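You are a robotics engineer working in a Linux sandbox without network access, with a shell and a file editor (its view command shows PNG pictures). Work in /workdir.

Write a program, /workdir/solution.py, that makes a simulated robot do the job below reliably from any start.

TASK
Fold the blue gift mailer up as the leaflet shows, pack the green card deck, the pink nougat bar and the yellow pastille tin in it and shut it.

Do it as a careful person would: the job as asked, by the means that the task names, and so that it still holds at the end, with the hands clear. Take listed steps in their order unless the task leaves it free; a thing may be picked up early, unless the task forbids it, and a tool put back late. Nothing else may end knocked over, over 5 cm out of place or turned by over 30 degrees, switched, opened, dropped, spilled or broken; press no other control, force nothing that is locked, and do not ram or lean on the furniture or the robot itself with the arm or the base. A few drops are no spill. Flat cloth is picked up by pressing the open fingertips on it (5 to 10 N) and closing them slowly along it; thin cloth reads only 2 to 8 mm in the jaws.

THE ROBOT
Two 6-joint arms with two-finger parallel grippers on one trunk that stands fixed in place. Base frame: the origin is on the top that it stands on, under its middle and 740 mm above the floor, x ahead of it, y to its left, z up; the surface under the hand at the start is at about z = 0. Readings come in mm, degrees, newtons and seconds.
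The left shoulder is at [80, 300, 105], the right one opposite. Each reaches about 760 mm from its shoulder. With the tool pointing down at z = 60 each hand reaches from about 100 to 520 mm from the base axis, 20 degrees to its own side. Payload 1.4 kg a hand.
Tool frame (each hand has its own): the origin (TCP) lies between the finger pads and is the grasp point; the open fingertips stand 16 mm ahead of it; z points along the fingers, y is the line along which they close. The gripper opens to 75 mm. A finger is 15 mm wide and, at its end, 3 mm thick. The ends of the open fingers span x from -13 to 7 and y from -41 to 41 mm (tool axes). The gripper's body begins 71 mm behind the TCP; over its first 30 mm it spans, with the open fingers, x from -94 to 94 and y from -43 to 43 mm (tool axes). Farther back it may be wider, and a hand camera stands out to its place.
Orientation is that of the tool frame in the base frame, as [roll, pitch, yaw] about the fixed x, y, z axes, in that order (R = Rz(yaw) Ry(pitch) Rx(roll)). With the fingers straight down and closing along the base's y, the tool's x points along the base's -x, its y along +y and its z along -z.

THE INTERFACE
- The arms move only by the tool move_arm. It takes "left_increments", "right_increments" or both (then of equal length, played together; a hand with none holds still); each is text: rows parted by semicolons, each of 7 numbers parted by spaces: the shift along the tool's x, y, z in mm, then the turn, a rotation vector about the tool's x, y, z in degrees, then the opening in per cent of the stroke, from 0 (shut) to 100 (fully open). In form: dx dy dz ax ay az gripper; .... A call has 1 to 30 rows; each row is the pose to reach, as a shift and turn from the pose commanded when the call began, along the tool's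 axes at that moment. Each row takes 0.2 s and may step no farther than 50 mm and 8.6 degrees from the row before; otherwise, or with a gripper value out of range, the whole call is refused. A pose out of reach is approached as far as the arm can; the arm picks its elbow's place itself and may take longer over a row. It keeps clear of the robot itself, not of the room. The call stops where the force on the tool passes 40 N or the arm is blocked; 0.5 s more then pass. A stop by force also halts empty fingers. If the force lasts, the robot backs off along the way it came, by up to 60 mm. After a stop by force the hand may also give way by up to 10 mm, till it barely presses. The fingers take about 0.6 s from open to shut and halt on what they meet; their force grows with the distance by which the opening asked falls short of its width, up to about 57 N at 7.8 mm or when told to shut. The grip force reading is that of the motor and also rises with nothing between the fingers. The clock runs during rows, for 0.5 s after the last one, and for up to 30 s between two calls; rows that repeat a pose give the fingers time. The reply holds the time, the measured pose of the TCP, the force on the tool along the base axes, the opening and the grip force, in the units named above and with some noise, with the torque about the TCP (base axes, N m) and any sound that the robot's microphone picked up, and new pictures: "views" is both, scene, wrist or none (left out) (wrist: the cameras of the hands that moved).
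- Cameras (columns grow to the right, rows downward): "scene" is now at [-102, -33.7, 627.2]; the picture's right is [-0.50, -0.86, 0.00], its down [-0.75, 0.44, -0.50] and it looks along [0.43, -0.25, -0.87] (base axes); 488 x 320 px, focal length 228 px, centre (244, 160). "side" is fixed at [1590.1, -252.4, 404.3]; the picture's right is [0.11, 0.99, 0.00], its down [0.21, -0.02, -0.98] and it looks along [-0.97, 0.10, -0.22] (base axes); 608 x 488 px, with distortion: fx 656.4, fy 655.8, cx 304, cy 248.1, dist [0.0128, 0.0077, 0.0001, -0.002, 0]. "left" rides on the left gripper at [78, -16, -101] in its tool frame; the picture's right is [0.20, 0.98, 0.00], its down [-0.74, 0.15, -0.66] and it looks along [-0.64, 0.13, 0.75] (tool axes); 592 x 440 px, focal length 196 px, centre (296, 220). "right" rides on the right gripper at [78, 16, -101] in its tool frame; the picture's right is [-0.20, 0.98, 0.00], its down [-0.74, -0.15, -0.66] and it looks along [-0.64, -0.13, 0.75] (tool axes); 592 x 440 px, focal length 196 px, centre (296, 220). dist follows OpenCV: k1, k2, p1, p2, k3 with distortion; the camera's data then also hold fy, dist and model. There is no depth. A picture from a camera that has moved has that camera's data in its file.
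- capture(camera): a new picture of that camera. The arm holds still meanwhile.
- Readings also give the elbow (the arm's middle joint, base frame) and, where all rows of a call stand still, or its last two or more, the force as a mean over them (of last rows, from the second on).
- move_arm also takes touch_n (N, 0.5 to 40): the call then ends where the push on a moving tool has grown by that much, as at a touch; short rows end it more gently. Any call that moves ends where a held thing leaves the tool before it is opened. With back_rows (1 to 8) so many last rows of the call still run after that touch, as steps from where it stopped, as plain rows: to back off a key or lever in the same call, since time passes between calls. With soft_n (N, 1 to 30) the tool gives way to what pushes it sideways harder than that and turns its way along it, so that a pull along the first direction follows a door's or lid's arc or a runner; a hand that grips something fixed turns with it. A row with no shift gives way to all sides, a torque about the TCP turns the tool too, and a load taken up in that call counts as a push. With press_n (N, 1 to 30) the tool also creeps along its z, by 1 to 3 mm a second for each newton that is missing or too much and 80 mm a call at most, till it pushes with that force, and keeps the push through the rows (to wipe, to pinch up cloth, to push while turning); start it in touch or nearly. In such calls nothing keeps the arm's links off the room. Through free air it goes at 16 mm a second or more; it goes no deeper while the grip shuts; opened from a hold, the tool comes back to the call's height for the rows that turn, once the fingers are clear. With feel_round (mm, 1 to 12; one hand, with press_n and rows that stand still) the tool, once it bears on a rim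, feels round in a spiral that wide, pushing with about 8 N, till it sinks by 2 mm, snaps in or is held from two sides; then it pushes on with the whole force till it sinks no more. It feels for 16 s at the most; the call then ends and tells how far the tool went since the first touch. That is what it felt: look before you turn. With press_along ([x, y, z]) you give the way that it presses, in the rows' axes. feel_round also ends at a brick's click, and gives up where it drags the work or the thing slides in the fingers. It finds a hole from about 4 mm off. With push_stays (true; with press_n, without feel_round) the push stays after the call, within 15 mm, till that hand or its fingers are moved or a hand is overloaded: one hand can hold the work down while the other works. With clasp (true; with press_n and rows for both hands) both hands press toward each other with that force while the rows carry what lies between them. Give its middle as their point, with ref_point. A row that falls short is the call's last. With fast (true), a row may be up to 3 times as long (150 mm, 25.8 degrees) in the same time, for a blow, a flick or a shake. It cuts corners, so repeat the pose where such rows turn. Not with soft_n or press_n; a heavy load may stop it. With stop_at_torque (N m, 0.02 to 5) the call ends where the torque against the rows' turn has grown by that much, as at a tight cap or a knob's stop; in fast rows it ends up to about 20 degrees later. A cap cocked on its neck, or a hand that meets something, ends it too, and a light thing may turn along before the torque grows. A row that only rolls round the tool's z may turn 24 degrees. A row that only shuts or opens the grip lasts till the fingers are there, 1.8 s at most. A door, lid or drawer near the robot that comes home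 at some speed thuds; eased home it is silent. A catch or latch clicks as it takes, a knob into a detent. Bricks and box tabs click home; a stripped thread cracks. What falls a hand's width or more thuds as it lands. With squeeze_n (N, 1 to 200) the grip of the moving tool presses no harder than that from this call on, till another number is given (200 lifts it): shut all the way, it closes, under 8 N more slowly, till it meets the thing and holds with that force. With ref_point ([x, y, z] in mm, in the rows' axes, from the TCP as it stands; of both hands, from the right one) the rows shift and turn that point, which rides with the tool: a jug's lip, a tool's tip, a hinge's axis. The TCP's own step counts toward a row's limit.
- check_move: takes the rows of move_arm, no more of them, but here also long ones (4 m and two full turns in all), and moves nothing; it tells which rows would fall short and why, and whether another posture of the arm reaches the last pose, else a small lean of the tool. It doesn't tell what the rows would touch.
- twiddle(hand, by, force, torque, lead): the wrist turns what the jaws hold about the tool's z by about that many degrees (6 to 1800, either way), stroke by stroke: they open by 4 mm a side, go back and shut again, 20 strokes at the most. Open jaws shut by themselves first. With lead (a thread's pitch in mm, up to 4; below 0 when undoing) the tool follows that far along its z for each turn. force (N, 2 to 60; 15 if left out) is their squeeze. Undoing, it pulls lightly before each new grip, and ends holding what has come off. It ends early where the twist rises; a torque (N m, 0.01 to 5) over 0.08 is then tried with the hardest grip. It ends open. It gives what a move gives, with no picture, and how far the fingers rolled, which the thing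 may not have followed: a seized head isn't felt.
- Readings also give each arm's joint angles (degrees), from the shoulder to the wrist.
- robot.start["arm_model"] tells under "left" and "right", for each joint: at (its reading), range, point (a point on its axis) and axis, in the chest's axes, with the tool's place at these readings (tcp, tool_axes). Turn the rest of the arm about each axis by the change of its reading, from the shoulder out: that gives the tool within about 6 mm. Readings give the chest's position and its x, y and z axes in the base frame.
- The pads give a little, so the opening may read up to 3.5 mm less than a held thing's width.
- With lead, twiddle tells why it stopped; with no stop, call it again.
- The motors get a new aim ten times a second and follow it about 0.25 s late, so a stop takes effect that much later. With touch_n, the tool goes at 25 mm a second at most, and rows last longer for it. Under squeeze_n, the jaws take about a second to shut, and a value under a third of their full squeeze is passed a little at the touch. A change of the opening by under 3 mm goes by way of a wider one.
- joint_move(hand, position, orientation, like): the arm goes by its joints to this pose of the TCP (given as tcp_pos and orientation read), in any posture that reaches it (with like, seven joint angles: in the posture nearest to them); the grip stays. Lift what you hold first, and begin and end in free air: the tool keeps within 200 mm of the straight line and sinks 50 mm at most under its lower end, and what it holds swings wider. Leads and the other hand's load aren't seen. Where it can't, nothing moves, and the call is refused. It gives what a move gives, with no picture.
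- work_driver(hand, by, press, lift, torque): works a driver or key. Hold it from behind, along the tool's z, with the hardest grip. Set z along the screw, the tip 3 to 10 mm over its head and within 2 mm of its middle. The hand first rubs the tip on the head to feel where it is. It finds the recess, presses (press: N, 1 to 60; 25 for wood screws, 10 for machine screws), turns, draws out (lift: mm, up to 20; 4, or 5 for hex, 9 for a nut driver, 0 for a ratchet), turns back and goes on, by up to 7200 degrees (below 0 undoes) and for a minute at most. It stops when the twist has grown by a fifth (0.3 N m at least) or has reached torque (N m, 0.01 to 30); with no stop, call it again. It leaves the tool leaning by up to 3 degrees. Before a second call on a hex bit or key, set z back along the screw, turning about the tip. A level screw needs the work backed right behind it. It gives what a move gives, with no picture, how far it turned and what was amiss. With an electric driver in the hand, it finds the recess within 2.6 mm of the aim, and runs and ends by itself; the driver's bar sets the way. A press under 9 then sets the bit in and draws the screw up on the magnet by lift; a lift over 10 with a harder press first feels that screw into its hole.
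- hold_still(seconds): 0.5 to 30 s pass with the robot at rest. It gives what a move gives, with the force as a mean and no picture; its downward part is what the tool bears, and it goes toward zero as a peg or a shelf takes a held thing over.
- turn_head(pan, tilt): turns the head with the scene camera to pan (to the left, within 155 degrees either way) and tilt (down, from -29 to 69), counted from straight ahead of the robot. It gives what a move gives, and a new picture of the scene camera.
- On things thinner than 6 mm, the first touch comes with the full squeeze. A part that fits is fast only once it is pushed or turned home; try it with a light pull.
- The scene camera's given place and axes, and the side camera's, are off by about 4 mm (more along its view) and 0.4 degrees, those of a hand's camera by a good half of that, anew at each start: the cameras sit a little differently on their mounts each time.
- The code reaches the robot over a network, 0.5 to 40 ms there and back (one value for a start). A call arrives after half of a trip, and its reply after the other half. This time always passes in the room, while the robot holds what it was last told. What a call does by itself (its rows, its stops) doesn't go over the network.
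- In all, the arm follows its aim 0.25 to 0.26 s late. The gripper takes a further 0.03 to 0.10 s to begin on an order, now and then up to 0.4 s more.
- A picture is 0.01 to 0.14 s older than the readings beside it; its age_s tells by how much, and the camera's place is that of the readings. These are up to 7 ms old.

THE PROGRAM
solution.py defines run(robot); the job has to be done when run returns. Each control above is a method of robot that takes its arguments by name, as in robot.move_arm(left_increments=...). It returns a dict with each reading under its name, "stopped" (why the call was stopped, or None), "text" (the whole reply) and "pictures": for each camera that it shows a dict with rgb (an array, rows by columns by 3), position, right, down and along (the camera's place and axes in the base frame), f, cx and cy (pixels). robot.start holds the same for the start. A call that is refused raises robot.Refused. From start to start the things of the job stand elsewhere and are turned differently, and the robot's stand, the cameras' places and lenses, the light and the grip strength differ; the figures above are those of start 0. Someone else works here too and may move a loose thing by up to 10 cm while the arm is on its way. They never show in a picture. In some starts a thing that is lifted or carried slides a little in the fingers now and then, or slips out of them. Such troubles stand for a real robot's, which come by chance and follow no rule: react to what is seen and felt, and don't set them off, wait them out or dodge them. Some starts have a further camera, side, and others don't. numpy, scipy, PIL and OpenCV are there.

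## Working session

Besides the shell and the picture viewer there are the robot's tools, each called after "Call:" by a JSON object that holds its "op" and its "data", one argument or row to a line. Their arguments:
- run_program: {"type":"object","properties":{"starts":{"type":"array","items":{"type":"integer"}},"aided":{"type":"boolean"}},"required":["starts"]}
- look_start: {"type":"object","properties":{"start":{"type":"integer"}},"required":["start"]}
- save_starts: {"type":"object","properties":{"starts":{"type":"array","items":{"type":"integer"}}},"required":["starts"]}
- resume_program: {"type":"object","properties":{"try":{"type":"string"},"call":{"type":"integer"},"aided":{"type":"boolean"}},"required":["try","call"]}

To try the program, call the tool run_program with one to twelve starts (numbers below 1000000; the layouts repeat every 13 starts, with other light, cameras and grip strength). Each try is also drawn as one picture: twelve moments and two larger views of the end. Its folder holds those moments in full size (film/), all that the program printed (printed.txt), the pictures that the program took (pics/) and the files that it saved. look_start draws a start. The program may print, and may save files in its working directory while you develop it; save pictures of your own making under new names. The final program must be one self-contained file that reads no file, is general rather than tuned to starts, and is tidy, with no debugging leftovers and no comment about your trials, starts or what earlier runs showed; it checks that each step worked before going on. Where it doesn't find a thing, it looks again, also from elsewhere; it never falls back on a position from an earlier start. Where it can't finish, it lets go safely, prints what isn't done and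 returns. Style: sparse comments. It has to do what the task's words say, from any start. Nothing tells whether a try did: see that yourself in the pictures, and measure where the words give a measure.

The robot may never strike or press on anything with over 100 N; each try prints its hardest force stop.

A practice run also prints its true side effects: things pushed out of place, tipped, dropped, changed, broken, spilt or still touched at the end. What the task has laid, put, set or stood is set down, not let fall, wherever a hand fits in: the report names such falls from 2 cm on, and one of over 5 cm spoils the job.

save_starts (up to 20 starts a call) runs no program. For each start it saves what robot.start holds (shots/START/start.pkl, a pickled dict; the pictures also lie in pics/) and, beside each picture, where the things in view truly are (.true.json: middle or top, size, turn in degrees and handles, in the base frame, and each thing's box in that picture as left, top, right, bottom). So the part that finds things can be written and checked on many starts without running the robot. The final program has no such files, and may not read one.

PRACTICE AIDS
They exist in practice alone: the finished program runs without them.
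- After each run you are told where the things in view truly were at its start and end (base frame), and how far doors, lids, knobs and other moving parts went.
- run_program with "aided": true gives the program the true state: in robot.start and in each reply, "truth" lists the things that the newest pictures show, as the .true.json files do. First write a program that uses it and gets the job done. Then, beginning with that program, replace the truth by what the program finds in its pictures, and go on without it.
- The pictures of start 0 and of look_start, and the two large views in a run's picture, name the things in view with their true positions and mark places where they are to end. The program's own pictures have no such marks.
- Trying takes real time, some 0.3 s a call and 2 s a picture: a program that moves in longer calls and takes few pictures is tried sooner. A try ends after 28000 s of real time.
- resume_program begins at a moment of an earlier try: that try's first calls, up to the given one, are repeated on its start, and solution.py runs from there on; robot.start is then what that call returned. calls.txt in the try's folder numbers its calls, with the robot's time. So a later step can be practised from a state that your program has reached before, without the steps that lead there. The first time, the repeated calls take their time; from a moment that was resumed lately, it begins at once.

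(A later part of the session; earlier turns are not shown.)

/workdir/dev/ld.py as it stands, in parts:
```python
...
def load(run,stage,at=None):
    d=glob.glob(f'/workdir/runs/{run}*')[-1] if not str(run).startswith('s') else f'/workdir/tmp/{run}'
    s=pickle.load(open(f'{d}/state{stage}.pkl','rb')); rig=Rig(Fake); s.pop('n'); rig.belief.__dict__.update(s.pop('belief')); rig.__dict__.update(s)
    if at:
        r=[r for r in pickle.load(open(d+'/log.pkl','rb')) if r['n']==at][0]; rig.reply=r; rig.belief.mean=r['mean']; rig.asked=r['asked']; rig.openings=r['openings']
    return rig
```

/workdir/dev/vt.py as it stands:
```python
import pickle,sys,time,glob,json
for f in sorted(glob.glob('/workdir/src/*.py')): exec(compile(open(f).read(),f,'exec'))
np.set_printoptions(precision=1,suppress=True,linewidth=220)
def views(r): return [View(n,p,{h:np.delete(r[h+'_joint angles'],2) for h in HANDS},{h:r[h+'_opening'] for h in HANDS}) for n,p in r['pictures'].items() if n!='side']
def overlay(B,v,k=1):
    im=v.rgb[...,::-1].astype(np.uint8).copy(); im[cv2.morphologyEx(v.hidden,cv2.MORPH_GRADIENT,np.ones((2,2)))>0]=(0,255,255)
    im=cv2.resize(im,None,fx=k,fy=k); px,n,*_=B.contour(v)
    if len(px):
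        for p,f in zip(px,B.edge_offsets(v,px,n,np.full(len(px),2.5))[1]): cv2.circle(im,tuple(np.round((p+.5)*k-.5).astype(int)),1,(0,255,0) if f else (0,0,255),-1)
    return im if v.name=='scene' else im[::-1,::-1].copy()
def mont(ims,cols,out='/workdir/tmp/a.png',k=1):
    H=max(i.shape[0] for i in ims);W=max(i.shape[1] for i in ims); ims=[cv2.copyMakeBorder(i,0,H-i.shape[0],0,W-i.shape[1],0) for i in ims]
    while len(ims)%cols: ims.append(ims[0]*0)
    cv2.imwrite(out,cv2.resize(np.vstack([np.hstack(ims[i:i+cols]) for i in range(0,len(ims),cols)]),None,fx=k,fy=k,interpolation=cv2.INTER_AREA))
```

View /workdir/runs/069_start3/film.png

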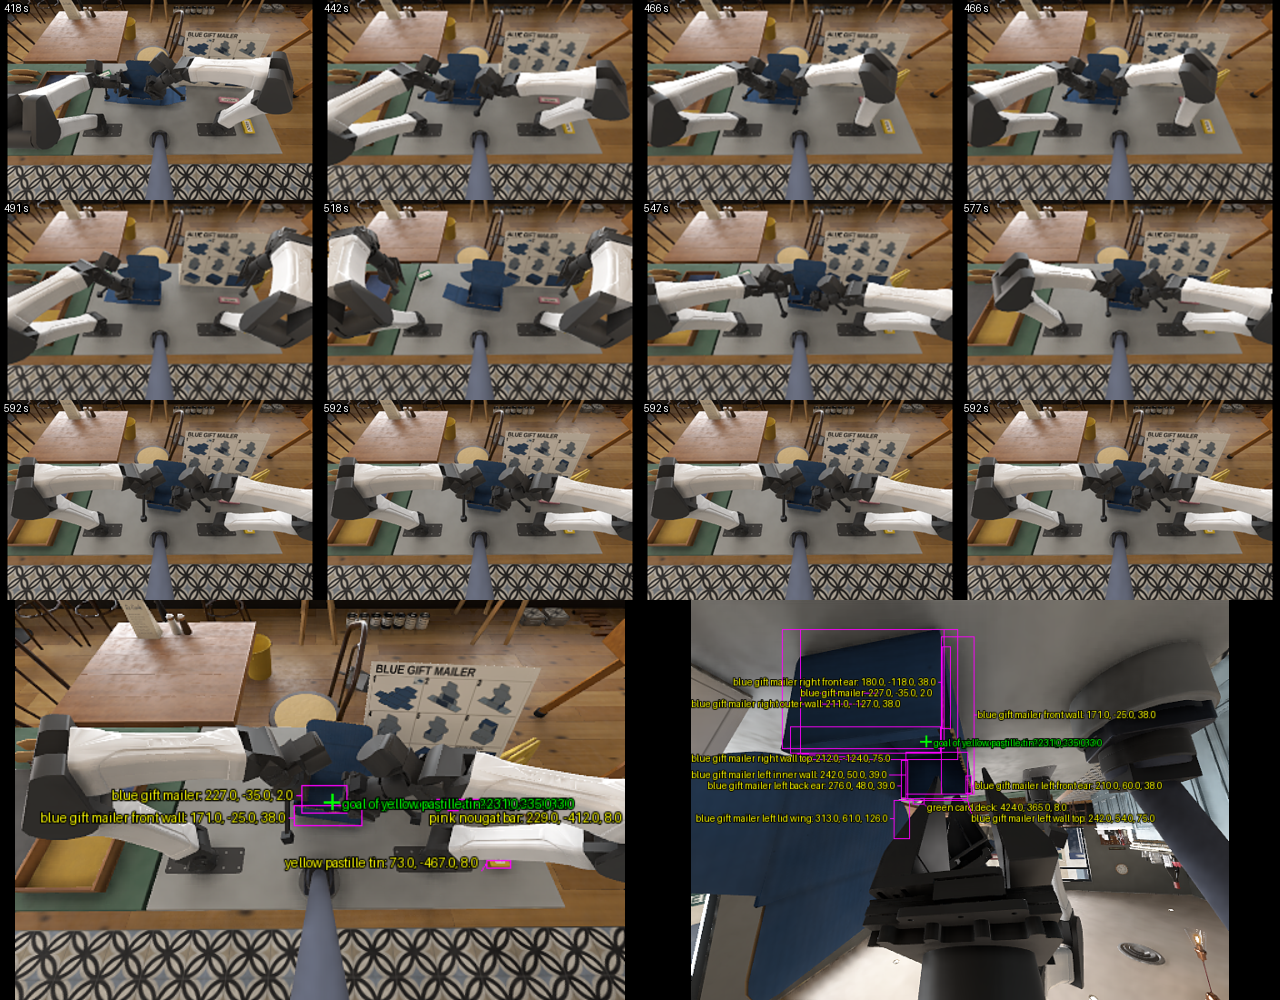

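```bash
cd /workdir && cat src/d_start.py
```

```text
# ---------------------------------------------------------------- finding and shifting things

HEAD = (0, 62)
SLIDE_DRAG = 5.0
FLAT = np.vstack([SAMPLES[::3], cuboid(range(-60, 61, 40), range(-100, 281, 40), (PIVOT,))])


def survey(rig):
    """Draws the arms back and finds the blank, the table, the leaflet and the items."""
    rig.move({hand: [Step(np.r_[rig.asked[hand][0], REST[1:]], STROKE, 200), Step(REST, speed=200)] for hand in HANDS})
    for hand in HANDS:
        rig.anchor(hand)
    view = locate_blank(rig)
    leaflet = find_leaflet(view, rig.belief.panels())
    if leaflet is not None:
        pan = np.clip(heading((leaflet - view.pose)[:, 3]), -120, 120)
        leaflet = find_leaflet(rig.call("turn_head", pan=pan, tilt=HEAD[1])[0], rig.belief.panels())
        rig.call("turn_head", pan=HEAD[0], tilt=HEAD[1])
    if leaflet is not None:
        rig.fixtures.append((leaflet @ shift(z=-60), LEAFLET_HALF + 60 * Z))
    views = [view]
    for hand in HANDS:
        calibrate(rig, hand)
        views += rig.look("scene")
        rig.travel(hand, REST)
    note_items(rig, [rig.belief.mount(view) for view in views])
    rig.table = find_table(views, rig.belief.panels())


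def locate_blank(rig):
    for pan, tilt in (HEAD, (-35, 55), (35, 55)):
        view, = rig.call("turn_head", pan=pan, tilt=tilt)
        pose, share = find_blank(view)
        rig.belief.expect_box(pose, 10)
        if share > 0.35 and rig.belief.fit([view]) > 0.6:
            if (pan, tilt) != HEAD:
                rig.call("turn_head", pan=HEAD[0], tilt=HEAD[1])
            return view
    raise Trouble("the mailer is not in sight")


def check(rig, *cameras, moved=0.0, spans=None):
    """Brings the mailer's place and angles up to date. Creases may be anywhere in their spans."""
    belief, views, fits = rig.belief, rig.look(*cameras), []
    belief.cov[PLACE, PLACE] += np.diag([1, 1, 0.16]) * moved ** 2
    mean, cov = belief.mean.copy(), belief.cov.copy()
    for reach in (0, 30, 120):
        if reach:
            views += [] if any(view.name == "scene" for view in views) else rig.look("scene")
            belief.mean, belief.cov = np.r_[mean[:ANGLES.start], belief.mean[ANGLES]], cov.copy()
            head, = [belief.mount(view) for view in views if view.name == "scene"]
            belief.expect_box(find_moved(head, belief, reach), 6)
        for crease, (low, high) in (spans or {}).items():
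            views = [belief.mount(view) for view in views] if reach else views
            angle = max(range(low, high + 1, 4), key=lambda a: likeness(views, belief.panels({crease: a}), crease))
            belief.expect(crease, angle, 4)
        fits.append((belief.fit(views) - reach / 1000, belief.mean, belief.cov))
        if fits[-1][0] > 0.78:
            break
    share, belief.mean, belief.cov = max(fits, key=lambda fit: fit[0])
    if share < 0.5:
        belief.mean, belief.cov = mean, cov
        raise Trouble("the mailer is not as it should be")
    return views


def gauge(rig, crease, span, *cameras):
    check(rig, *cameras, moved=2, spans={crease: span})
    return rig.belief.angles[crease]


def calibrate(rig, hand):
    """Learns an arm's errors from pictures of the blank taken in different postures."""
    edges = apply(rig.belief.box, SAMPLES[::10])
    clearance, options, views = rig.room(hand, STROKE, floor=35), [], []
    for x, y, z, azimuth, lean, spin in rig.random.uniform((-200, -200, 70, 0, 0, 0), (200, 200, 130, 360, 40, 360),
                                                           (2500, 6)):
        pose = tool(edges.mean(0) + [x, y, z], azimuth, lean, spin)
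        rays = apply(inv(pose), edges) - [77, 0, -117]
        worth = ((rays @ [-0.64, 0, 0.75] > 0.68 * norm(rays, axis=1)) / norm(rays, axis=1)).sum()
        options.append((worth, pose))
    options = [(worth, solve(hand, pose)[0]) for worth, pose in sorted(options, key=lambda option: -option[0])[:1000]
               if rig.ease(hand, [pose], clearance) > 12]
    for _ in options[:3]:
        taken = [REST] + [view.joints[hand] for view in views]
        rig.travel(hand, max(options, key=lambda o: o[0] ** 2 * min(100, *norm(o[1] - taken, axis=1)))[1])
        views += check(rig, hand)
    if views:
        find_fingertips(rig.belief, views)
        note_items(rig, [rig.belief.mount(view) for view in views])


def note_items(rig, views):
    for view, name in itertools.product(views, ITEMS):
        pose = None if name in rig.packed else find_item(view, name)
        if pose is not None:
            rig.items[name] = pose


def seek(rig, name):
    """Looks for an item with the head, and then with the hands' cameras all round."""
    rig.items.pop(name, None)
    for swing in (REST[0], -60, 10, 45):
        for hand in HANDS:
            joints = np.r_[swing, REST[1:]]
            if rig.room(hand, STROKE)(joints) > 5:
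                rig.travel(hand, joints, STROKE)
        for camera in ("scene", *HANDS):
            note_items(rig, rig.look(camera))
            if name in rig.items:
                return
    raise Trouble(f"the {name} is not in sight")


GRIP_HEIGHT = 4.0
GRASPS = [tool(GRIP_HEIGHT * Z, azimuth, lean, 180) for lean in (0, 15, -15, 30) for azimuth in (0, 180)]


def handling_ease(rig, hand, name, pose):
    if solve(hand, pose)[1] < -5:
        return -100
    clearance = rig.room(hand, ITEMS[name][1] + 12, rig.obstacles(skip=[name]), REST, floor=-20, berth=4)
    return rig.ease(hand, [shift(z=height) @ pose for height in (12, 60)], clearance)


def pick(rig, name, hands=HANDS):
    """Takes an item off the table. Returns the hand and its pose in the item's frame."""
    width = ITEMS[name][1]
    for _ in range(6):
        if name not in rig.items:
            seek(rig, name)
        pose = rig.items[name]
        near = sorted(hands, key=lambda hand: norm(pose[:3, 3] - shoulder(hand)))
        _, (hand, grasp) = rig.best(itertools.product(near, GRASPS),
                                    lambda option: handling_ease(rig, option[0], name, pose @ option[1]))
        rig.travel(OTHER[hand], REST)
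        rig.travel(hand, shift(z=55) @ pose @ grasp, STROKE)
        seen = find_item(rig.look(hand)[0], name)
        if seen is None:
            del rig.items[name]
            continue
        rig.items[name] = seen = seen @ turn(180 * Z * (seen[:, 0] @ pose[:, 0] < 0))
        if norm((seen - pose)[:3, 3]) > 25 or rig.ease(hand, [seen @ grasp, shift(z=50) @ seen @ grasp]) < 0:
            hands = HANDS
            continue
        rig.go(hand, Step(shift(z=25) @ seen @ grasp, min(STROKE, width + 22)), Step(seen @ grasp, speed=60, wait=0.2),
               Step(opening=0, wait=1), Step(shift(z=50) @ seen @ grasp), squeeze_n=30)
        del rig.items[name]
        if holds(rig, hand, name):
            rig.loads[hand] = name
            return hand, grasp
        rig.go(hand, Step(opening=STROKE))
    raise Trouble(f"the {name} could not be picked up")


def holds(rig, hand, name):
    return abs(rig.width(hand) - ITEMS[name][1] + 1) < 6


def set_down(rig, hand, pose, above, gap):
    """Carries a hand's load to a pose and lets go there. Returns whether it got there."""
    name = rig.loads[hand]
    try:
        rig.travel(hand, shift(z=above) @ pose)
        if holds(rig, hand, name):
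            rig.go(hand, Step(shift(z=12) @ pose), Step(shift(z=-1.5) @ pose, speed=30))
    except Trouble:
        if holds(rig, hand, name):
            raise
    arrived = holds(rig, hand, name)
    del rig.loads[hand]
    rig.go(hand, Step(opening=ITEMS[name][1] + gap, wait=0.6), Step(shift(z=above) @ pose if arrived else None))
    return arrived


def inside_table(rig, points):
    return sample(rig.table, cells(points))


def fixture_gap(rig, points):
    return min([norm(np.maximum(abs(apply(inv(pose), points)) - half, 0), axis=1).min()
                for pose, half in rig.fixtures[len(BODY):]], default=np.inf)


def feet_gap(points):
    return norm((points - FEET[:, None])[..., :2], axis=2).min()


def distances(outlines):
    free = np.ones(GRID.shape[:2], np.uint8)
    for outline in outlines:
        cv2.fillConvexPoly(free, cv2.convexHull(np.int32(np.round(cells(outline)))), 0)
    return CELL * ndimage.distance_transform_edt(free)


def set_aside(rig, name, outlines):
    """Puts an item on a free spot of the table outside these outlines."""
    corners, origin = item_corners(name), rig.items[name]
    away = distances(outlines + [cuboid((-45, 45), (-45, 45), (0,)) + foot for foot in FEET]
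                     + [apply(pose, item_corners(other)) for other, pose in rig.items.items() if other != name])
    rim = cuboid((-0.5, 0, 0.5), (-0.5, 0.5), (0,)) * ITEMS[name]
    spots = GRID[::4, ::4][(away[::4, ::4] > 45) & (rig.table[::4, ::4] > 45)]
    spots = spots[norm(spots - FEET[1:, None], axis=2).min(0) > 170]
    spots = spots[np.argsort(norm(spots - origin[:3, 3], axis=1) - 4 * np.minimum(inside_table(rig, spots), 120))]
    places = [planar(x, y, yaw) for x, y, _ in spots for yaw in range(0, 360, 30)]
    places = [place for place in places if sample(away, cells(apply(place, rim)), 99).min() > 25
              and fixture_gap(rig, apply(place, corners)) > 15]

    def choose(hands, grasp):
        return rig.best(itertools.product(places, hands), lambda o: handling_ease(rig, o[1], name, o[0] @ grasp))[1]

    hands = [hand for hand in HANDS if any(handling_ease(rig, hand, name, origin @ grasp) > 4 for grasp in GRASPS)]
    hand, grasp = pick(rig, name, choose(hands or HANDS, GRASPS[0])[1:])
    place, _ = choose([hand], grasp)
    if set_down(rig, hand, place @ grasp, 50, 16):
        rig.items[name] = place


def clear_area(rig, boxes):
    """Sets aside the items that lie in the work areas or where the flat blank would be at any of these poses."""
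    outlines = rig.work_areas + [apply(box, panel[3]) for box in boxes for panel in PANELS.values()]
    away = distances(outlines)
    for name in list(ITEMS) * 3:
        if name not in rig.items:
            seek(rig, name)
        if sample(away, cells(apply(rig.items[name], item_corners(name))), 99).min() < 15:
            set_aside(rig, name, outlines)


def rim_points(angles):
    panels = fold(angles)
    return np.vstack([apply(panels[name], SAMPLES[OWNERS == index][::3]) for index, name in enumerate(PANELS)])


def slide_way(rig, goal):
    """Poses on a way for the mailer that keeps it off the leaflet, the robot's feet and the table's edge."""
    start, shape = rig.belief.box, rim_points(rig.belief.angles)

    def way(bow):
        return [shift(*4 * share * (1 - share) * bow) @ blend(start, goal, share) for share in np.linspace(0, 1, 17)]

    def margins(box):
        points = apply(box, shape)
        return [fixture_gap(rig, points), feet_gap(points),
                inside_table(rig, apply(box, [30 * Y]))[0]]

    def cost(bow):
        sweep = np.array([apply(box, FLAT) for box in way(bow)])
        return (norm(bow) + 40 * sum(norm(sweep - pose[:3, 3], axis=2).min() < 70 for pose in rig.items.values())
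                + sum(np.maximum(needed - margins(box), 0) @ [5, 3, 3] for box in way(bow)))

    needed = np.min([(20, 80, 90), margins(start), margins(goal)], 0)
    return way(min(cuboid(range(-120, 121, 30), range(-120, 121, 30), (0,)), key=cost))


def dabbing(hand, point):
    """A pose that presses a fingertip on a point from straight under the wrist, as far as reach allows."""
    reach = (point - shoulder(hand))[:2]
    return tool(point, heading(reach), np.interp(norm(reach), (170, 260, 450, 620), (0, 12, 12, 35)), 180)


def best_stroke(rig, way):
    """Poses by hand for the longest part of a way along which two fingertips can lead the blank."""
    spots = [(0, 0), (0, -95), (0, 100), (0, 180), (0, 265)]
    spots += [(s * x, y) for x, y in ((130, 0), (210, 0), (112, -88), (112, 88), (110, 185)) for s in (1, -1)]
    tracks = {}
    for hand, spot in itertools.product(HANDS, spots):
        clearance = rig.room(hand, 0, rig.fixtures, REST, floor=-20)
        tracks[hand, spot] = list(itertools.takewhile(
            lambda pose: (inside_table(rig, pose[None, :3, 3])[0] > 25
                          and rig.ease(hand, [pose, shift(z=40) @ pose], clearance) > 8),
            [dabbing(hand, apply(box, [*spot, CARD])) for box in way]))

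    def stroke(pair):
        def apart(poses):
            clearance = rig.room("left", 0, [], rig.belief.aim("right", poses[1])[0], floor=-50)
            return norm((poses[0] - poses[1])[:3, 3]) > 400 or clearance(rig.belief.aim("left", poses[0])[0]) > 35
        return list(itertools.takewhile(apart, zip(*[tracks[key] for key in zip(HANDS, pair)])))

    pairs = sorted(itertools.permutations(spots, 2), key=lambda pair: -norm(np.subtract(*pair)))
    _, pair = rig.best([pair for pair in pairs if norm(np.subtract(*pair)) > 200], lambda p: len(stroke(p)), len(way))
    return dict(zip(HANDS, zip(*stroke(pair))))


def slide(rig, goal):
    """Slides the flat blank to a pose with a fingertip of each hand pressed on it."""
    for _ in range(8):
        miss = inv(rig.belief.box) @ goal
        if norm(miss[:3, 3]) < 10 and abs(turn_of(miss)[2]) < 3:
            return
        way = slide_way(rig, goal)
        clear_area(rig, way)
        tracks, plans = best_stroke(rig, way), {}
        if len(tracks.get("left", ())) < 2:
            break
        for hand in HANDS:
            if rig.ease(OTHER[hand], tracks[OTHER[hand]][:1], rig.room(OTHER[hand], 0, [], floor=-50)) < 30:
                rig.travel(hand, REST)
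        for hand in HANDS:
            rig.travel(hand, shift(z=35) @ tracks[hand][0], 0)
        check(rig, *HANDS, moved=1)
        if norm((rig.belief.box - way[0])[:3, 3]) > 10:
            continue
        for hand, poses in tracks.items():
            rig.press(hand, poses[0], CARD, 7)
            pulls = [SLIDE_DRAG * (b - a)[:3, 3] / (norm((b - a)[:3, 3]) + 0.01) for a, b in zip(poses, poses[1:])]
            plans[hand] = [Step(rig.pushing(hand, pose, pull - 8 * Z), speed=70) for pose, pull in zip(poses[1:], pulls)]
        rig.move(plans)
        rig.move({hand: [Step(poses[-1]), Step(shift(z=40) @ poses[-1])] for hand, poses in tracks.items()})
        rig.belief.expect_box(way[len(plans["left"])], 12)
        check(rig, "scene", *HANDS)
    raise Trouble("the blank could not be slid to where both hands reach it")
```

```bash
cd /workdir && cat src/e_fold.py
```

```text
# ---------------------------------------------------------------- the front wall

PINS = [tool((x, 38, CARD + 3), azimuth, lean, spin) for x, lean in ((-15, 30), (-35, 20), (-35, 40))
        for spin in (90, 135, 45) for azimuth in (0, -25)]
WALKS = list(itertools.product(HANDS, (42, 62, -42)))
WALK_OPENING = 44
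WORK_AREA = [(120, -150), (170, -255), (290, -255), (310, 0), (280, 305), (150, 305), (120, 200)]


def on_front(finger, angle, under, yaw, roll, lean):
    """A right hand with one finger against the front wall, its tip reaching that far under the wall's edge."""
    pose = turn(yaw * Z) @ turn(roll * Y) @ tool((0, 0, 0), 90, lean)
    radius, under = (73, under) if angle + lean < 90 else (73 - under, 0)
    point = apply(fold({"front": angle})["front"], (23 * finger, -54 - radius, 0))
    return shift(*point) @ pose @ shift(-5, -finger * (WALK_OPENING / 2 + 1), under)


# Poses and pushes by which the fingertips lift the wall's edge by friction, in turns, and then fold the wall.
LANDING = shift(y=-4, z=0.5) @ on_front(-1, 0, 0, -4, -2, 0)
WALK = [(on_front(*pace), 7) for pace in (
    (-1, 0, 0.5, -4, -2, 0), (-1, 1.2, 0, -4, -2, 0), (-1, 3, 0, -4, 3.5, 0), (1, 3, 2.8, 4, 3.5, 0),
    (1, 6, 2.8, 4, -4.5, 3), (-1, 6, 6.3, -4, -4.5, 5), (-1, 13, 6.3, -4, 9, 8), (1, 13, 13, 6, 9, 10),
    (1, 26, 12, 10, 4, 10))]
ARC = [(on_front(1, angle, 12, np.interp(angle, (26, 90), (10, 0)), 0, np.interp(angle, (80, 120), (10, 3))),
        np.interp(angle, (26, 70), (5.5, 1.5))) for angle in np.linspace(36, 139, 11)]


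def walk_ease(rig, box, hand, offset):
    """The best way for the other hand to pin the base while this one folds the front wall, with its ease."""
    poses = [box @ mirrored(hand, shift(offset) @ pose) for pose, _ in ARC[::-2] + [(shift(z=25) @ LANDING, 0)] + WALK]
    ease = rig.ease(hand, poses, rig.room(hand, WALK_OPENING, rig.fixtures, REST, floor=-20))
    if ease < 0:
        return ease - 20, None
    wall = [slab(fold({"front": 137}, box)["front"], PANELS["front"][3])] + rig.fixtures
    rooms = [rig.room(OTHER[hand], 0, wall, rig.belief.aim(hand, pose)[0], floor=-20) for pose in poses[:7:3]]
    room, pin = rig.best([mirrored(hand, pin) for pin in PINS], lambda pin: rig.ease(
        OTHER[hand], [shift(z=z) @ box @ pin for z in (0, 30)], lambda q: min(room(q) for room in rooms)), 20)
    return min(ease, room), pin


def free_places(rig, angles, borne, count, low=(190, -200, -120), high=(340, 280, -50)):
    """Poses at which the mailer, folded to these angles, stands clear with the borne points on the table."""
    def free(box):
        there = apply(box, shape)
        return fixture_gap(rig, there) > 10 and feet_gap(there) > 55 and inside_table(rig, apply(box, borne)).min() > 15

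    shape, boxes = rim_points(angles), itertools.starmap(planar, rig.random.uniform(low, high, (30000, 3)))
    return list(itertools.islice(filter(free, boxes), count))


def way_length(a, b):
    return norm([*(a - b)[:2, 3], 2 * turn_of(inv(a) @ b)[2]])


def front_place(rig, near):
    """A pose of the blank at which the hands have room to fold its front wall."""
    def appeal(box):
        arms = [(hand, *solve(hand, box @ mirrored(hand, shift(offset) @ LANDING))) for hand, offset in WALKS]
        room = max(min(body_gap(hand, q), 8 * margin, 55) for hand, q, margin in arms)
        return room - way_length(box, near) / 10 - way_length(box, rig.belief.box) / 20

    def ease(box):
        walk = rig.best(WALKS, lambda walk: walk_ease(rig, box, *walk)[0], 15)[0]
        return min(walk, grip_ease(rig, "right", [box, near, near @ TILT], 76)[0])

    places = free_places(rig, {}, PANELS["back"][3], 600)
    return rig.best(sorted(places, key=appeal, reverse=True)[:200], ease, 15)[1]


def fold_front(rig):
    belief = rig.belief
    rig.rest()
    walks = sorted(WALKS, key=lambda walk: -body_gap(
        walk[0], belief.aim(walk[0], belief.box @ mirrored(walk[0], shift(walk[1]) @ LANDING))[0]))
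    _, (hand, offset) = rig.best(walks, lambda walk: walk_ease(rig, belief.box, *walk)[0], 12)
    other, pin = OTHER[hand], walk_ease(rig, belief.box, hand, offset)[1]
    if pin is None:
        raise Trouble("the front wall is out of reach")

    def place(pose):
        return belief.box @ mirrored(hand, shift(offset) @ pose)

    def steps(course, speed, down=0, wait=0):
        return [Step(rig.pushing(hand, place(pose), push * belief.box[:3, 1] - down * Z), None, speed, wait)
                for pose, push in course]

    rig.travel(other, shift(z=30) @ belief.box @ pin, 0)
    check(rig, other, "scene", moved=1)
    rig.go(other, Step(shift(z=6) @ belief.box @ pin))
    rig.press(other, belief.box @ pin, CARD, 24)
    for _ in range(3):
        rig.travel(hand, place(shift(0, -5, 25) @ LANDING), WALK_OPENING)
        check(rig, hand, moved=1)
        rig.go(hand, Step(shift(z=5) @ place(LANDING), speed=60))
        rig.touch(hand, place(LANDING), 0)
        rig.go(hand, *steps(WALK[:1], 60, 9), *steps(WALK[:2], 10), *steps(WALK[2:], 60, wait=0.2))
        if gauge(rig, "front", (0, 40), hand) > 16:
            break
        rig.go(hand, Step(place(shift(0, -10, 25) @ LANDING)))
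    else:
        raise Trouble("no finger got under the front wall")
    rig.go(hand, *steps(ARC, 60), Step(wait=4), *steps(ARC[:2:-1], 100), Step(place(shift(0, -12, 18) @ ARC[3][0])))
    rig.go(other, Step(shift(z=30) @ belief.box @ pin))
    gauge(rig, "front", (0, 100), hand, other)
    rig.rest()


def raise_front(rig):
    later = lid_place(rig)
    place = front_place(rig, later)
    lifter = np.vstack(hand_shapes("left", 0)[:5])
    rig.work_areas = [WORK_AREA, np.vstack([apply(later @ shift(x) @ LID_ENTRY, lifter) for x in (0, -40)])]
    clear_area(rig, slide_way(rig, place) + [blend(place, later, 0.5), later])
    slide(rig, place)
    fold_front(rig)


# ---------------------------------------------------------------- the back wall

WING_TIP = np.array([146, 202, 0])
TILT = turn(-9 * X, WING_TIP) @ turn(10 * Y, WING_TIP)
LID_ENTRY = mirrored("left", tool((54, 268, 5), 160, 57, -90))
FRONT_GRIPS = [tool((x, -54, 50), 180, lean, spin) for x, lean in ((55, 30), (55, 10), (45, -15), (-30, -10))
               for spin in (180, 0)]
SIDE_GRIPS = [tool((52, -54, 51), 180, 38, 180)]
BASE_PINS = [tool((55, y, CARD), *attitude) for y, *attitude in (
    (0, 135, 20, 120), (-12, 150, 20, 135), (-12, 165, 30, 150), (0, 165, 40, 150))]
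SIDE_PIN = tool((208, 25, CARD), 90, 0, 180)
BEND_PLACE = planar(218, 10, -88)
FINGER_EDGES = np.array([(x, side * thick, z) for a, b in zip(FINGER, FINGER[1:4])
                         for z, low, thick in np.linspace(a, b, 12) for x in (low, 5) for side in (1, -1)])


def on_wall(hand, box, front, grip):
    return box @ turn((90 - front) * X, PANELS["front"][1]) @ mirrored(hand, grip)


def grip_ease(rig, hand, boxes, front, grips=FRONT_GRIPS):
    """A hand's best grip on the front wall for taking the mailer through these poses, with its ease."""
    clearance = rig.room(hand, 30, rig.fixtures, REST, floor=-15)
    boxes = [*boxes, shift(z=40) @ boxes[0]]
    return rig.best(grips, lambda grip: rig.ease(hand, [on_wall(hand, box, front, grip) for box in boxes], clearance), 20)


def take_front(rig, hand, boxes, grips):
    """Grips the front wall so that the hand can take the mailer through these poses."""
    if 1.5 < rig.width(hand) < 5:
        return holding(rig, hand)
    belief = rig.belief
    _, grip = grip_ease(rig, hand, [belief.box, *boxes], belief.angles["front"], grips)

    def over(height):
        return shift(z=height) @ on_wall(hand, belief.box, belief.angles["front"], grip)

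    for _ in range(4):
        box = belief.box
        rig.travel(hand, over(40), 34)
        check(rig, hand, moved=2)
        if norm((belief.box - box)[:3, 3]) < 12:
            break
    rig.go(hand, Step(over(38)), Step(over(0), speed=80), Step(opening=0, wait=0.6), squeeze_n=40)
    return holding(rig, hand)


def holding(rig, hand):
    """For a hand that grips the front wall, a function that gives its step to a pose of the mailer and a wall angle."""
    grip = inv(rig.belief.panels()["front"]) @ rig.goal(hand)
    return lambda box, front=rig.belief.angles["front"]: Step(fold({"front": front}, box)["front"] @ grip, speed=80)


def let_go(rig, hand):
    rig.go(hand, Step(opening=34, wait=0.4), Step(shift(z=45) @ rig.goal(hand)))


def against(flaps, angles, spot, attitude):
    """The shut right hand against the outer face of flaps that lie in one plane, its tip at a spot of the blank."""
    panel = fold(angles)[flaps[0]]
    pose = shift(*apply(panel, (*spot, 0))) @ attitude
    points = apply(inv(panel) @ pose, FINGER_EDGES)
    over = np.any([(abs(points - middle[:3, 3]) < half + 2)[:, :2].all(1)
                   for name, middle, half in STRIPS if name in flaps], 0)
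    return shift(*-points[over, 2].max() * panel[:3, 2]) @ pose


def flattest(rig, poses):
    """The first of these poses that the left hand takes with ease."""
    room = rig.room("left", 0, rig.fixtures, REST, floor=-16)
    return rig.best(poses, lambda pose: rig.ease("left", [pose], room), 16)[1]


def behind_corner(rig, box, back):
    """The left hand bearing the lid's corner with the back wall at this angle. It slips outwards as it lifts."""
    slant, skew, lid, x = (np.interp(back, (0, 25, 90), values) for values in (
        (-20, 8, 22), (33, 14, 8), (0, 11, 12), (52, 53, 61)))
    return flattest(rig, (box @ mirrored("left", against(
        ("lid", "tuck"), {"back": back, "lid": lid}, (x, 264 + back / 6),
        turn((back + lid) * X) @ tool((0, 0, 0), 180 + slant + more / 3, 90 - skew - more, -90)))
                          for more in range(0, 36 - int(skew), 2)))


def behind_wing(rig, box, back):
    """The left hand bearing the lid close to the back wall, turned as far behind the wing as the arm allows."""
    skew = np.interp(back, (10, 20, 35, 60, 85, 110, 140), (42, 33, 15, 0, -8, -18, -28))
    lid = fold({"back": back, "lid": rig.belief.angles["lid"]})["lid"]
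    return flattest(rig, (box @ mirrored("left", lid @ tool((72, 146 + back / 10, -1), 218 + more / 2, 90 - skew - more, -15)
                                         @ shift(-5)) for more in range(0, 30, 3)))


def pin_ease(rig, box):
    """The best way for the right hand to pin the base while the left one raises the lid, with its ease."""
    room = rig.room("right", 0, rig.fixtures, rig.belief.aim("left", behind_corner(rig, box, 90))[0], floor=-30)
    return rig.best(BASE_PINS, lambda pin: rig.ease("right", [box @ pin, shift(z=30) @ box @ pin], room), 20)


def lid_place(rig):
    """A pose of the blank at which the left hand can get under the lid and raise it."""
    course = [shift(-40, 0, 20) @ LID_ENTRY, LID_ENTRY]
    sweep = np.vstack([apply(fold({"back": back})["lid"], PANELS["right wing"][3]) for back in range(0, 61, 10)])
    room = rig.room("left", 0, rig.fixtures, REST, floor=-30)

    def ease(box):
        least = min(norm(apply(box, [-115, -62, 0]) - FEET[1]) - 70, fixture_gap(rig, apply(box, sweep)) - 12,
                    rig.ease("left", [box @ pose for pose in course], room))
        if least < 0:
            return least
        return min(least, grip_ease(rig, "right", [box, box @ TILT], 76)[0], pin_ease(rig, box)[0],
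                   rig.ease("left", [behind_corner(rig, box, back) for back in (25, 88)], room) + 4)

    places = free_places(rig, {"front": 76}, np.vstack([PANELS["base"][3], WING_TIP]), 1000, (190, 0, -105),
                         (270, 260, -70))
    return rig.best(sorted(places, key=lambda box: way_length(box, BEND_PLACE))[:250], ease, 18)[1]


def bring(rig, hand, place, later=(), grips=FRONT_GRIPS):
    """Takes the mailer by its front wall to a place and keeps hold of it."""
    way = slide_way(rig, place)[4::4]
    hold = take_front(rig, hand, [*way, *later], grips)
    rig.go(hand, *map(hold, way))
    rig.belief.expect_box(place, 5)
    check(rig, "scene", hand)
    return holding(rig, hand)


def get_under_lid(rig):
    """Tilts the blank by its front wall so that the left fingertips fit under the lid."""
    place = lid_place(rig)
    hold = bring(rig, "right", place, [place @ TILT])
    box = rig.belief.box
    rig.travel("left", box @ shift(-38, 0, 20) @ LID_ENTRY, 0)
    rig.go("right", hold(box @ TILT))
    rig.go("left", Step(box @ shift(-33) @ LID_ENTRY), Step(box @ LID_ENTRY, speed=60))
    rig.go("right", hold(box @ shift(-5)))
    let_go(rig, "right")


def pin_down(rig, pin, opening=0):
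    rig.travel("right", shift(z=25) @ rig.belief.box @ pin, opening)
    rig.go("right", Step(shift(z=6) @ rig.belief.box @ pin))
    rig.press("right", rig.belief.box @ pin, CARD, 18)


def swing_back(rig, behind, most, least):
    """Bends the back wall to the most angle with the left hand and lets it spring back, to the least or more."""
    belief = rig.belief
    _, most = rig.best(range(most, most - 16, -3), lambda back: rig.ease("left", [behind(rig, belief.box, back)]), 6)
    there, home = ([Step(behind(rig, belief.box, back)) for back in np.linspace(*ends, 8)]
                   for ends in ((belief.angles["back"] + 5, most), (most, least - 7)))
    rig.go("left", *there, Step(wait=4), *home)
    rig.go("right", Step(rig.pose("right")), Step(shift(z=30) @ rig.pose("right")))
    for crease in ("lid", "left wing", "right wing"):
        belief.expect(crease, belief.angles[crease], 8)
    if gauge(rig, "back", (0, 100), "scene", *HANDS) < least:
        raise Trouble("the back wall does not stay up")


def lift_lid(rig):
    """Bends the back wall far enough for the lid to stand by itself."""
    belief = rig.belief
    get_under_lid(rig)
    pin_down(rig, pin_ease(rig, belief.box)[1])
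    belief.expect("back", 4, 2)
    belief.expect("lid", 2, 2)
    check(rig, "scene", *HANDS, moved=6)
    swing_back(rig, behind_corner, 94, 35)


def bend_place(rig):
    """The nearest pose of the mailer at which the left hand can fold the lid right over it."""
    belief = rig.belief
    rooms = {hand: rig.room(hand, 0, rig.fixtures, REST, floor=-30) for hand in HANDS}
    course = [inv(BEND_PLACE) @ behind_wing(rig, BEND_PLACE, back) for back in (30, 60, 110, 140)]

    def ease(box):
        return min(rig.ease("left", [box @ pose for pose in course], rooms["left"]),
                   rig.ease("right", [box @ SIDE_PIN], rooms["right"]),
                   grip_ease(rig, "right", [belief.box, box], belief.angles["front"])[0])

    places = free_places(rig, belief.angles, PANELS["right inner"][3], 300, (140, -30, -100), (250, 130, -65))
    return rig.best(sorted([belief.box] + places, key=lambda box: way_length(box, belief.box)), ease, 12)[1]


def bend_back(rig):
    belief, place = rig.belief, bend_place(rig)
    if way_length(belief.box, place) > 1:
        rig.travel("left", REST)
        bring(rig, "right", place)
        let_go(rig, "right")
    pin_down(rig, SIDE_PIN, 52)
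    start = inv(belief.box) @ behind_wing(rig, belief.box, belief.angles["back"] - 12)
    rig.travel("left", flattest(rig, [belief.box @ shift(-85, -y) @ start for y in (0, 8, 16)]), 0)
    check(rig, "scene", *HANDS, moved=3)
    rig.go("left", Step(belief.box @ start))
    swing_back(rig, behind_wing, 137, 62)
```

```bash
cd /workdir && sed -n 75,223p src/a_geom.py; cat dev/ld.py
```

```text
    pose[:3, 3] += share * (b[:3, 3] - a[:3, 3])
    return pose


def cuboid(xs, ys, zs):
    return np.array(list(itertools.product(xs, ys, zs)), float)


def to_segment(points, a, b):
    share = np.clip((points - a) @ (b - a) / ((b - a) @ (b - a)), 0, 1)
    return norm(points - a - share[:, None] * (b - a), axis=1)


# ---------------------------------------------------------------- the arms

LOW = np.array([-148.0, -88, 2, -88, 2, -118])
HIGH = np.array([173.0, 118, 175, 88, 178, 118])
UPPER, FORE, WRIST = 264.0, np.array([-60.0, 0, 245]), 74.0
WRIST_TO_TIP = np.array([45.0, 0, 182.3])
TIP_TO_TCP = shift(-1, 0, -16)
STROKE = 75.0
MAST = [(30 * X, 600 * Z - 182 * X, 21), (0 * Z, 80 * Z, 36)]
# Sections of a finger: z, least x and thickness.
FINGER = [(0, -5, 1.5), (-16, -15, 3.5), (-27, -25, 5.5), (-56, -57, 16), (-70, -93, 21), (-80, -93, 21)]
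# Spheres round the camera, the wrist and the housing, which the robot keeps off its own body.
BULK = np.array([(77, 0, -117, 38), (-45, 0, -180, 42)]
                + [(x, s * y, -86, 32) for x, y in ((-75, 34), (-45, 48), (-10, 32)) for s in (1, -1)], float)


def shoulder(hand):
    return np.array([60.0, -300 * SIGN[hand], 105.1])


def links(hand, q):
    """Poses of the shoulder, elbow, forearm's end, wrist and fingertips."""
    s = SIGN[hand]
    chain = [shift(*shoulder(hand)) @ turn(s * q[0] * Z) @ shift(20) @ turn(q[1] * Y)]
    chain.append(chain[-1] @ shift(z=UPPER) @ turn(q[2] * Y))
    chain.append(chain[-1] @ shift(*FORE) @ turn(q[3] * Y))
    chain.append(chain[-1] @ shift(z=WRIST))
    chain.append(chain[-1] @ turn(s * (q[4] - 90) * X) @ turn(s * q[5] * Z) @ shift(*WRIST_TO_TIP))
    return chain


def solve(hand, pose):
    """Joint angles for a pose, and how far they keep from the limits."""
    s = SIGN[hand]
    wrist = apply(pose, -WRIST_TO_TIP) - shoulder(hand)
    swing = heading(wrist)
    back = turn(-swing * Z)
    rest = back @ pose
    pitch = heading(rest[[2, 0], 2]) % 360
    rest = turn(-pitch * Y) @ rest
    side = heading([rest[2, 2], -rest[1, 2]])
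    roll = heading((turn(-side * X) @ rest)[:2, 0])
    x, _, z = apply(back, wrist) - [20 + WRIST * sin(pitch), 0, WRIST * cos(pitch)]
    span, fore = np.hypot(x, z), norm(FORE)
    bend = np.degrees(np.arccos(np.clip((span ** 2 - UPPER ** 2 - fore ** 2) / (2 * UPPER * fore), -1, 1)))
    lift = heading([z, x]) - heading([UPPER + fore * cos(bend), fore * sin(bend)])
    elbow = bend - heading(FORE[[2, 0]])
    q = np.array([s * swing, lift, elbow, pitch - lift - elbow, 90 + s * side, s * roll])
    return q, min((q - LOW).min(), (HIGH - q).min(), (UPPER + fore - 6 - span) / 2)


def body_gap(hand, q):
    """Clearance of the hand from its own arm and from the mast."""
    chain = links(hand, q)
    balls, sizes = np.vstack([apply(chain[4], BULK[:, :3]), apply(chain[3], 48 * X)]), np.r_[BULK[:, 3], 54]
    foot = shoulder(hand) * [1, 1, 0.1]
    bars = [(chain[0][:3, 3], chain[1][:3, 3], 36), (foot, shoulder(hand), 54), (foot - 100 * Y, foot + 100 * Y, 47), *MAST]
    return min((to_segment(balls, a, b) - sizes - radius).min() for a, b, radius in bars)


def guard_balls(hand, q):
    """Spheres round a hand and its wrist that the robot keeps off those of the other arm."""
    chain = links(hand, q)
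    return np.vstack([np.c_[apply(chain[4], BULK[:, :3]), BULK[:, 3]], [*apply(chain[3], (-85, 0, 12)), 10]])


def balls_gap(a, b):
    return (norm(a[:, None, :3] - b[:, :3], axis=2) - a[:, 3:] - b[:, 3]).min()


def hand_shapes(hand, opening):
    """Corners of the convex parts of a hand in its own frame."""
    shapes = []
    for s, sections in itertools.product((1, -1), (FINGER[:4], FINGER[3:])):
        shapes.append(np.vstack([cuboid((x, 5 - z / 40), (s * opening / 2, s * (opening / 2 + thick)), (z,))
                                 for z, x, thick in sections]))
    shapes.append(cuboid((-95, 7), (-43, 43), (-111, -80)))
    shapes.append(np.array([(32 * cos(a) - 45, 32 * sin(a), z) for a in range(0, 360, 45) for z in (-215, -111)]))
    shapes.append(cuboid((66, 100), (-20, 20), (-145, -110)) + 16 * SIGN[hand] * Y)
    shapes.append(cuboid((-20, 70), (-5, 5), (-140, -125)) + 10 * SIGN[hand] * Y)
    return shapes


def arm_shapes(hand, q):
    chain = links(hand, q)
    return [apply(chain[0], cuboid((-34, 34), (-36, 36), (-40, UPPER))),
            apply(chain[1], cuboid((-90, 34), (-42, 42), (-34, 60))),
            apply(chain[1], cuboid((-92, -28), (-34, 34), (0, 275))),
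            apply(chain[3], cuboid((-32, 78), (-34, 34), (-WRIST - 30, 32))),
            cuboid((-42, 42), (-42, 42), (-105, 0)) + shoulder(hand)]


# ---------------------------------------------------------------- the mailer

CARD = 3.0
PIVOT = CARD / 2


def make_panels():
    """name: parent, point on the crease, axis of the crease, outline in the flat blank."""
    def whole(half):
        return half + [(-x, y) for x, y in half[::-1]]

    ear = [(90, 57), (135, 56.5), (140, 61), (140, 108), (117, 124), (90, 124.5)]
    wing = [(82, 129), (95, 131), (108, 136), (120, 144.5), (133, 156), (146.5, 172), (146.5, 202.5), (82, 225)]
    tuck = [(79.5, 231.6), (79.5, 273), (77.5, 283), (72.5, 290.5), (65, 295.7), (56, 297.5)]
    panels = {"base": (None, (0, 0), X, whole([(93, -54), (93, 54)])),
              "front": ("base", (0, -54), -X, whole([(90, -127), (90, -54)])),
              "back": ("base", (0, 54), X, whole([(90, 54), (90, 127)])),
              "lid": ("back", (0, 127), X, whole([(83, 127), (83, 231.6)])),
              "tuck": ("lid", (0, 231.6), X, whole(tuck))}
    for side, s in SIGN.items():
        for name, parent, outline in (
                ("front ear", "front", [(x, -y) for x, y in ear[::-1]]),
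                ("back ear", "back", ear),
                ("wing", "lid", wing),
                ("outer", "base", [(93, -54), (166.4, -54), (166.4, 54), (93, 54)]),
                ("top", f"{side} outer", [(166.4, -51), (173, -51), (173, 51), (166.4, 51)]),
                ("inner", f"{side} top", [(173, -51), (243.5, -48), (243.5, 48), (173, 51)])):
            panels[f"{side} {name}"] = (parent, (s * outline[0][0], 0), -s * Y, [(s * x, y) for x, y in outline[::s]])
    return {name: (parent, np.array([*point, PIVOT]), axis, np.array([(x, y, PIVOT) for x, y in outline]))
            for name, (parent, point, axis, outline) in panels.items()}


PANELS = make_panels()
CREASES = list(PANELS)[1:]
ITEMS = {"green card deck": (88, 57, 16), "pink nougat bar": (115, 36, 16), "yellow pastille tin": (75, 50, 16)}


def fold(angles, base=np.eye(4)):
    """For each panel, the pose that takes it from the flat blank to where these angles put it."""
    poses = {"base": base}
    for name in CREASES:
        parent, point, axis, _ = PANELS[name]
        poses[name] = poses[parent] @ turn(angles.get(name, 0) * axis, point)
    return poses
exec(open('/workdir/dev/ex.py').read())
import pickle,glob
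def load(run,stage,at=None):
    d=glob.glob(f'/workdir/runs/{run}*')[-1] if not str(run).startswith('s') else f'/workdir/tmp/{run}'
    s=pickle.load(open(f'{d}/state{stage}.pkl','rb')); rig=Rig(Fake); s.pop('n'); rig.belief.__dict__.update(s.pop('belief')); rig.__dict__.update(s)
    if at:
        r=[r for r in pickle.load(open(d+'/log.pkl','rb')) if r['n']==at][0]; rig.reply=r; rig.belief.mean=r['mean']; rig.asked=r['asked']; rig.openings=r['openings']
    return rig
```

```bash
cd /workdir && cat dev/ex.py; grep -n "def find_item" -A48 src/b_see.py; python - <<'E'
import pickle
L=pickle.load(open('runs/069_start3/log.pkl','rb'))
T={}
for r in L:
    for t in r.get('truth') or []: T[t['name']]=t
for k,t in T.items():
    if any(w in k for w in ('inside','lid','tuck','goal','deck')): print(k,{a:b for a,b in t.items() if a not in('name','box')})
E
ls tmp/*.png pics/* | head -40
```

```text
exec(open('/workdir/dev/vt.py').read())
class Fake: start={**{h+'_joint angles':np.insert(REST,2,0) for h in HANDS},**{h+'_opening':0 for h in HANDS}}
def mkrig(leaf=None):
    r=Rig(Fake)
    r.belief.hand=lambda h,q,e=None: links(h,q)[4]; r.belief.aim=solve
    if leaf:
        import pickle; P,h=pickle.load(open('/workdir/dev/leaf4.pkl','rb')); r.fixtures.append((shift(leaf[0]-290,leaf[1]-4)@P,h))
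    return r
def chart(title,f,xs=range(180,301,40),ys=range(-140,201,20)):
    print(title); print('   ',*['%3d'%(y/10) for y in ys])
    for x in xs: print(x,*['%3s'%(lambda e:'.' if e<3 else int(min(e,99)))(f(x,y)) for y in ys])
from scipy.spatial import ConvexHull
np.set_printoptions(precision=1,suppress=True,linewidth=200)
DENSE={n:(lambda e:np.vstack([e.mean(0)+(e-e.mean(0))*f for f in (1,.85,.7,.55,.4,.25,.1)]))(SAMPLES[OWNERS==k]) for k,n in enumerate(PANELS)}
_H={}
def hands_gap(a,b): return (norm(apply(a,BULK[:,:3])[:,None]-apply(b,BULK[:,:3]),axis=2)-BULK[:,3]-BULK[:,3:]).min()
def gaps(hand,pose,angles,opening=0,lim=10):
    """pose in box frame"""
    if (hand,opening) not in _H: _H[hand,opening]=[ConvexHull(s).equations for s in hand_shapes(hand,opening)]
    P=fold(angles,inv(pose)); o={}
    for n,e in DENSE.items():
        p=apply(P[n],e)
        for part,E in zip(('fin','heel','fin','heel','palm','wrist','cam','brk'),_H[hand,opening]):
            g=(p@E[:,:3].T+E[:,3]).max(1).min()-1.5; k=part+'-'+''.join(w[0] for w in n.split()) if ' ' in n else part+'-'+n
            if g<min(lim,o.get(k,99)): o[k]=int(round(g))
    return o
345:def find_item(view, name, level=0.0):
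346-    """Pose of an item that lies at this height in a view, or None."""
347-    length, width, height = ITEMS[name]
348-    mask = item_mask(view, name)
349-    count, labels = cv2.connectedComponents(cv2.dilate(mask, np.ones((3, 3), np.uint8)))
350-    plain = (np.ptp(view.colour, axis=2) < 0.14 * view.colour.max(2)) | (view.blue > 0.5)
351-    best, least = None, 0.7
352-    for label in np.nonzero(np.bincount(labels[mask > 0], minlength=count) > 25)[0]:
353-        hull = cv2.convexHull(np.argwhere((labels == label) & (mask > 0))[:, ::-1].astype(np.int32))
354-        rays = np.c_[(hull[:, 0] - view.centre) / view.focal, np.ones(len(hull))] @ view.pose[:3, :3].T
355-        if rays[:, 2].max() > -0.15:
356-            continue
357-        ground = view.pose[:2, 3] + rays[:, :2] * (level + height / 2 - view.pose[2, 3]) / rays[:, 2:]
358-        middle, sides, yaw = cv2.minAreaRect(ground.astype(np.float32))
359-        if not (0.6 * length < max(sides) < length + 35 and 0.6 * width < min(sides) < width + 35):
360-            continue
361-        blob = cv2.fillConvexPoly(np.zeros_like(mask), hull, 1)
362-        ring = cv2.dilate(blob, np.ones((11, 11), np.uint8)) > cv2.dilate(blob, np.ones((5, 5), np.uint8))
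363-        if plain[ring].mean() < 0.5:
364-            continue
365-        rim = np.argwhere((blob > cv2.erode(blob, np.ones((3, 3), np.uint8))) & (mask > view.hidden))[:, ::-1]
366-        if len(rim) < 0.3 * cv2.arcLength(hull, True):
367-            continue
368-        rim = rim[::1 + len(rim) // 150]
369-        scale = np.sqrt(blob.sum())
370-
371-        def misfit(place):
372-            edge = cv2.convexHull(view.project(apply(planar(*place), item_corners(name))).astype(np.float32))[:, 0]
373-            normals = (np.roll(edge, -1, 0) - edge)[:, ::-1] * [1, -1]
374-            normals /= norm(normals, axis=1)[:, None]
375-            outside = (rim @ normals.T - (edge * normals).sum(1)).max(1) + 0.5
376-            return np.log1p((outside / (1 + 0.02 * scale)) ** 2).mean()
377-
378-        for start in ([*middle, yaw], [*middle, yaw + 90]):
379-            simplex = start + np.vstack([np.zeros(3), 6 * np.eye(3)])
380-            found = minimize(misfit, start, method="Nelder-Mead", options={"initial_simplex": simplex, "xatol": 0.1})
381-            if found.fun < least:
382-                best, least = shift(z=level) @ planar(*found.x), found.fun
383-    return best
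384-
385-
386-# The leaflet's face in a frame under the middle of its lower edge, with y to its back.
387-LEAFLET_HALF = np.array([210.0, 152, 6])
388-LEAFLET_FACE = turn(55 * X) @ shift(y=LEAFLET_HALF[1])
389-
390-
391-def find_leaflet(view, panels):
392-    """Pose of the leaflet's face, known by its nine bluish drawings on cream paper, or None."""
393-    warmth = -view.tint / (view.colour[..., 0] + view.colour[..., 2] + 1)
green card deck {'centre': [424.0, 365.0, 8.0], 'size': [88.0, 57.0, 16.0], 'yaw': 120.0, 'tilt': 0, 'foot_top_z': [0.0, 16.0]}
blue gift mailer inside {'top': [231.0, -35.0, 3.0], 'size': [142.0, 81.0], 'yaw': -100.0}
blue gift mailer left lid wing {'centre': [313.0, 61.0, 126.0], 'handles': [[319.0, 89.0, 135.0]], 'moves': 'turns', 'axis': [0.11, -0.02, 0.99], 'pivot': [308.0, 35.0, 125.0], 'now': -1.2, 'shut_open': [90.0, 0.0]}
tmp/a.png
tmp/b.png
tmp/m.png
tmp/ms.pngls: cannot access 'pics/*': No such file or directory
```

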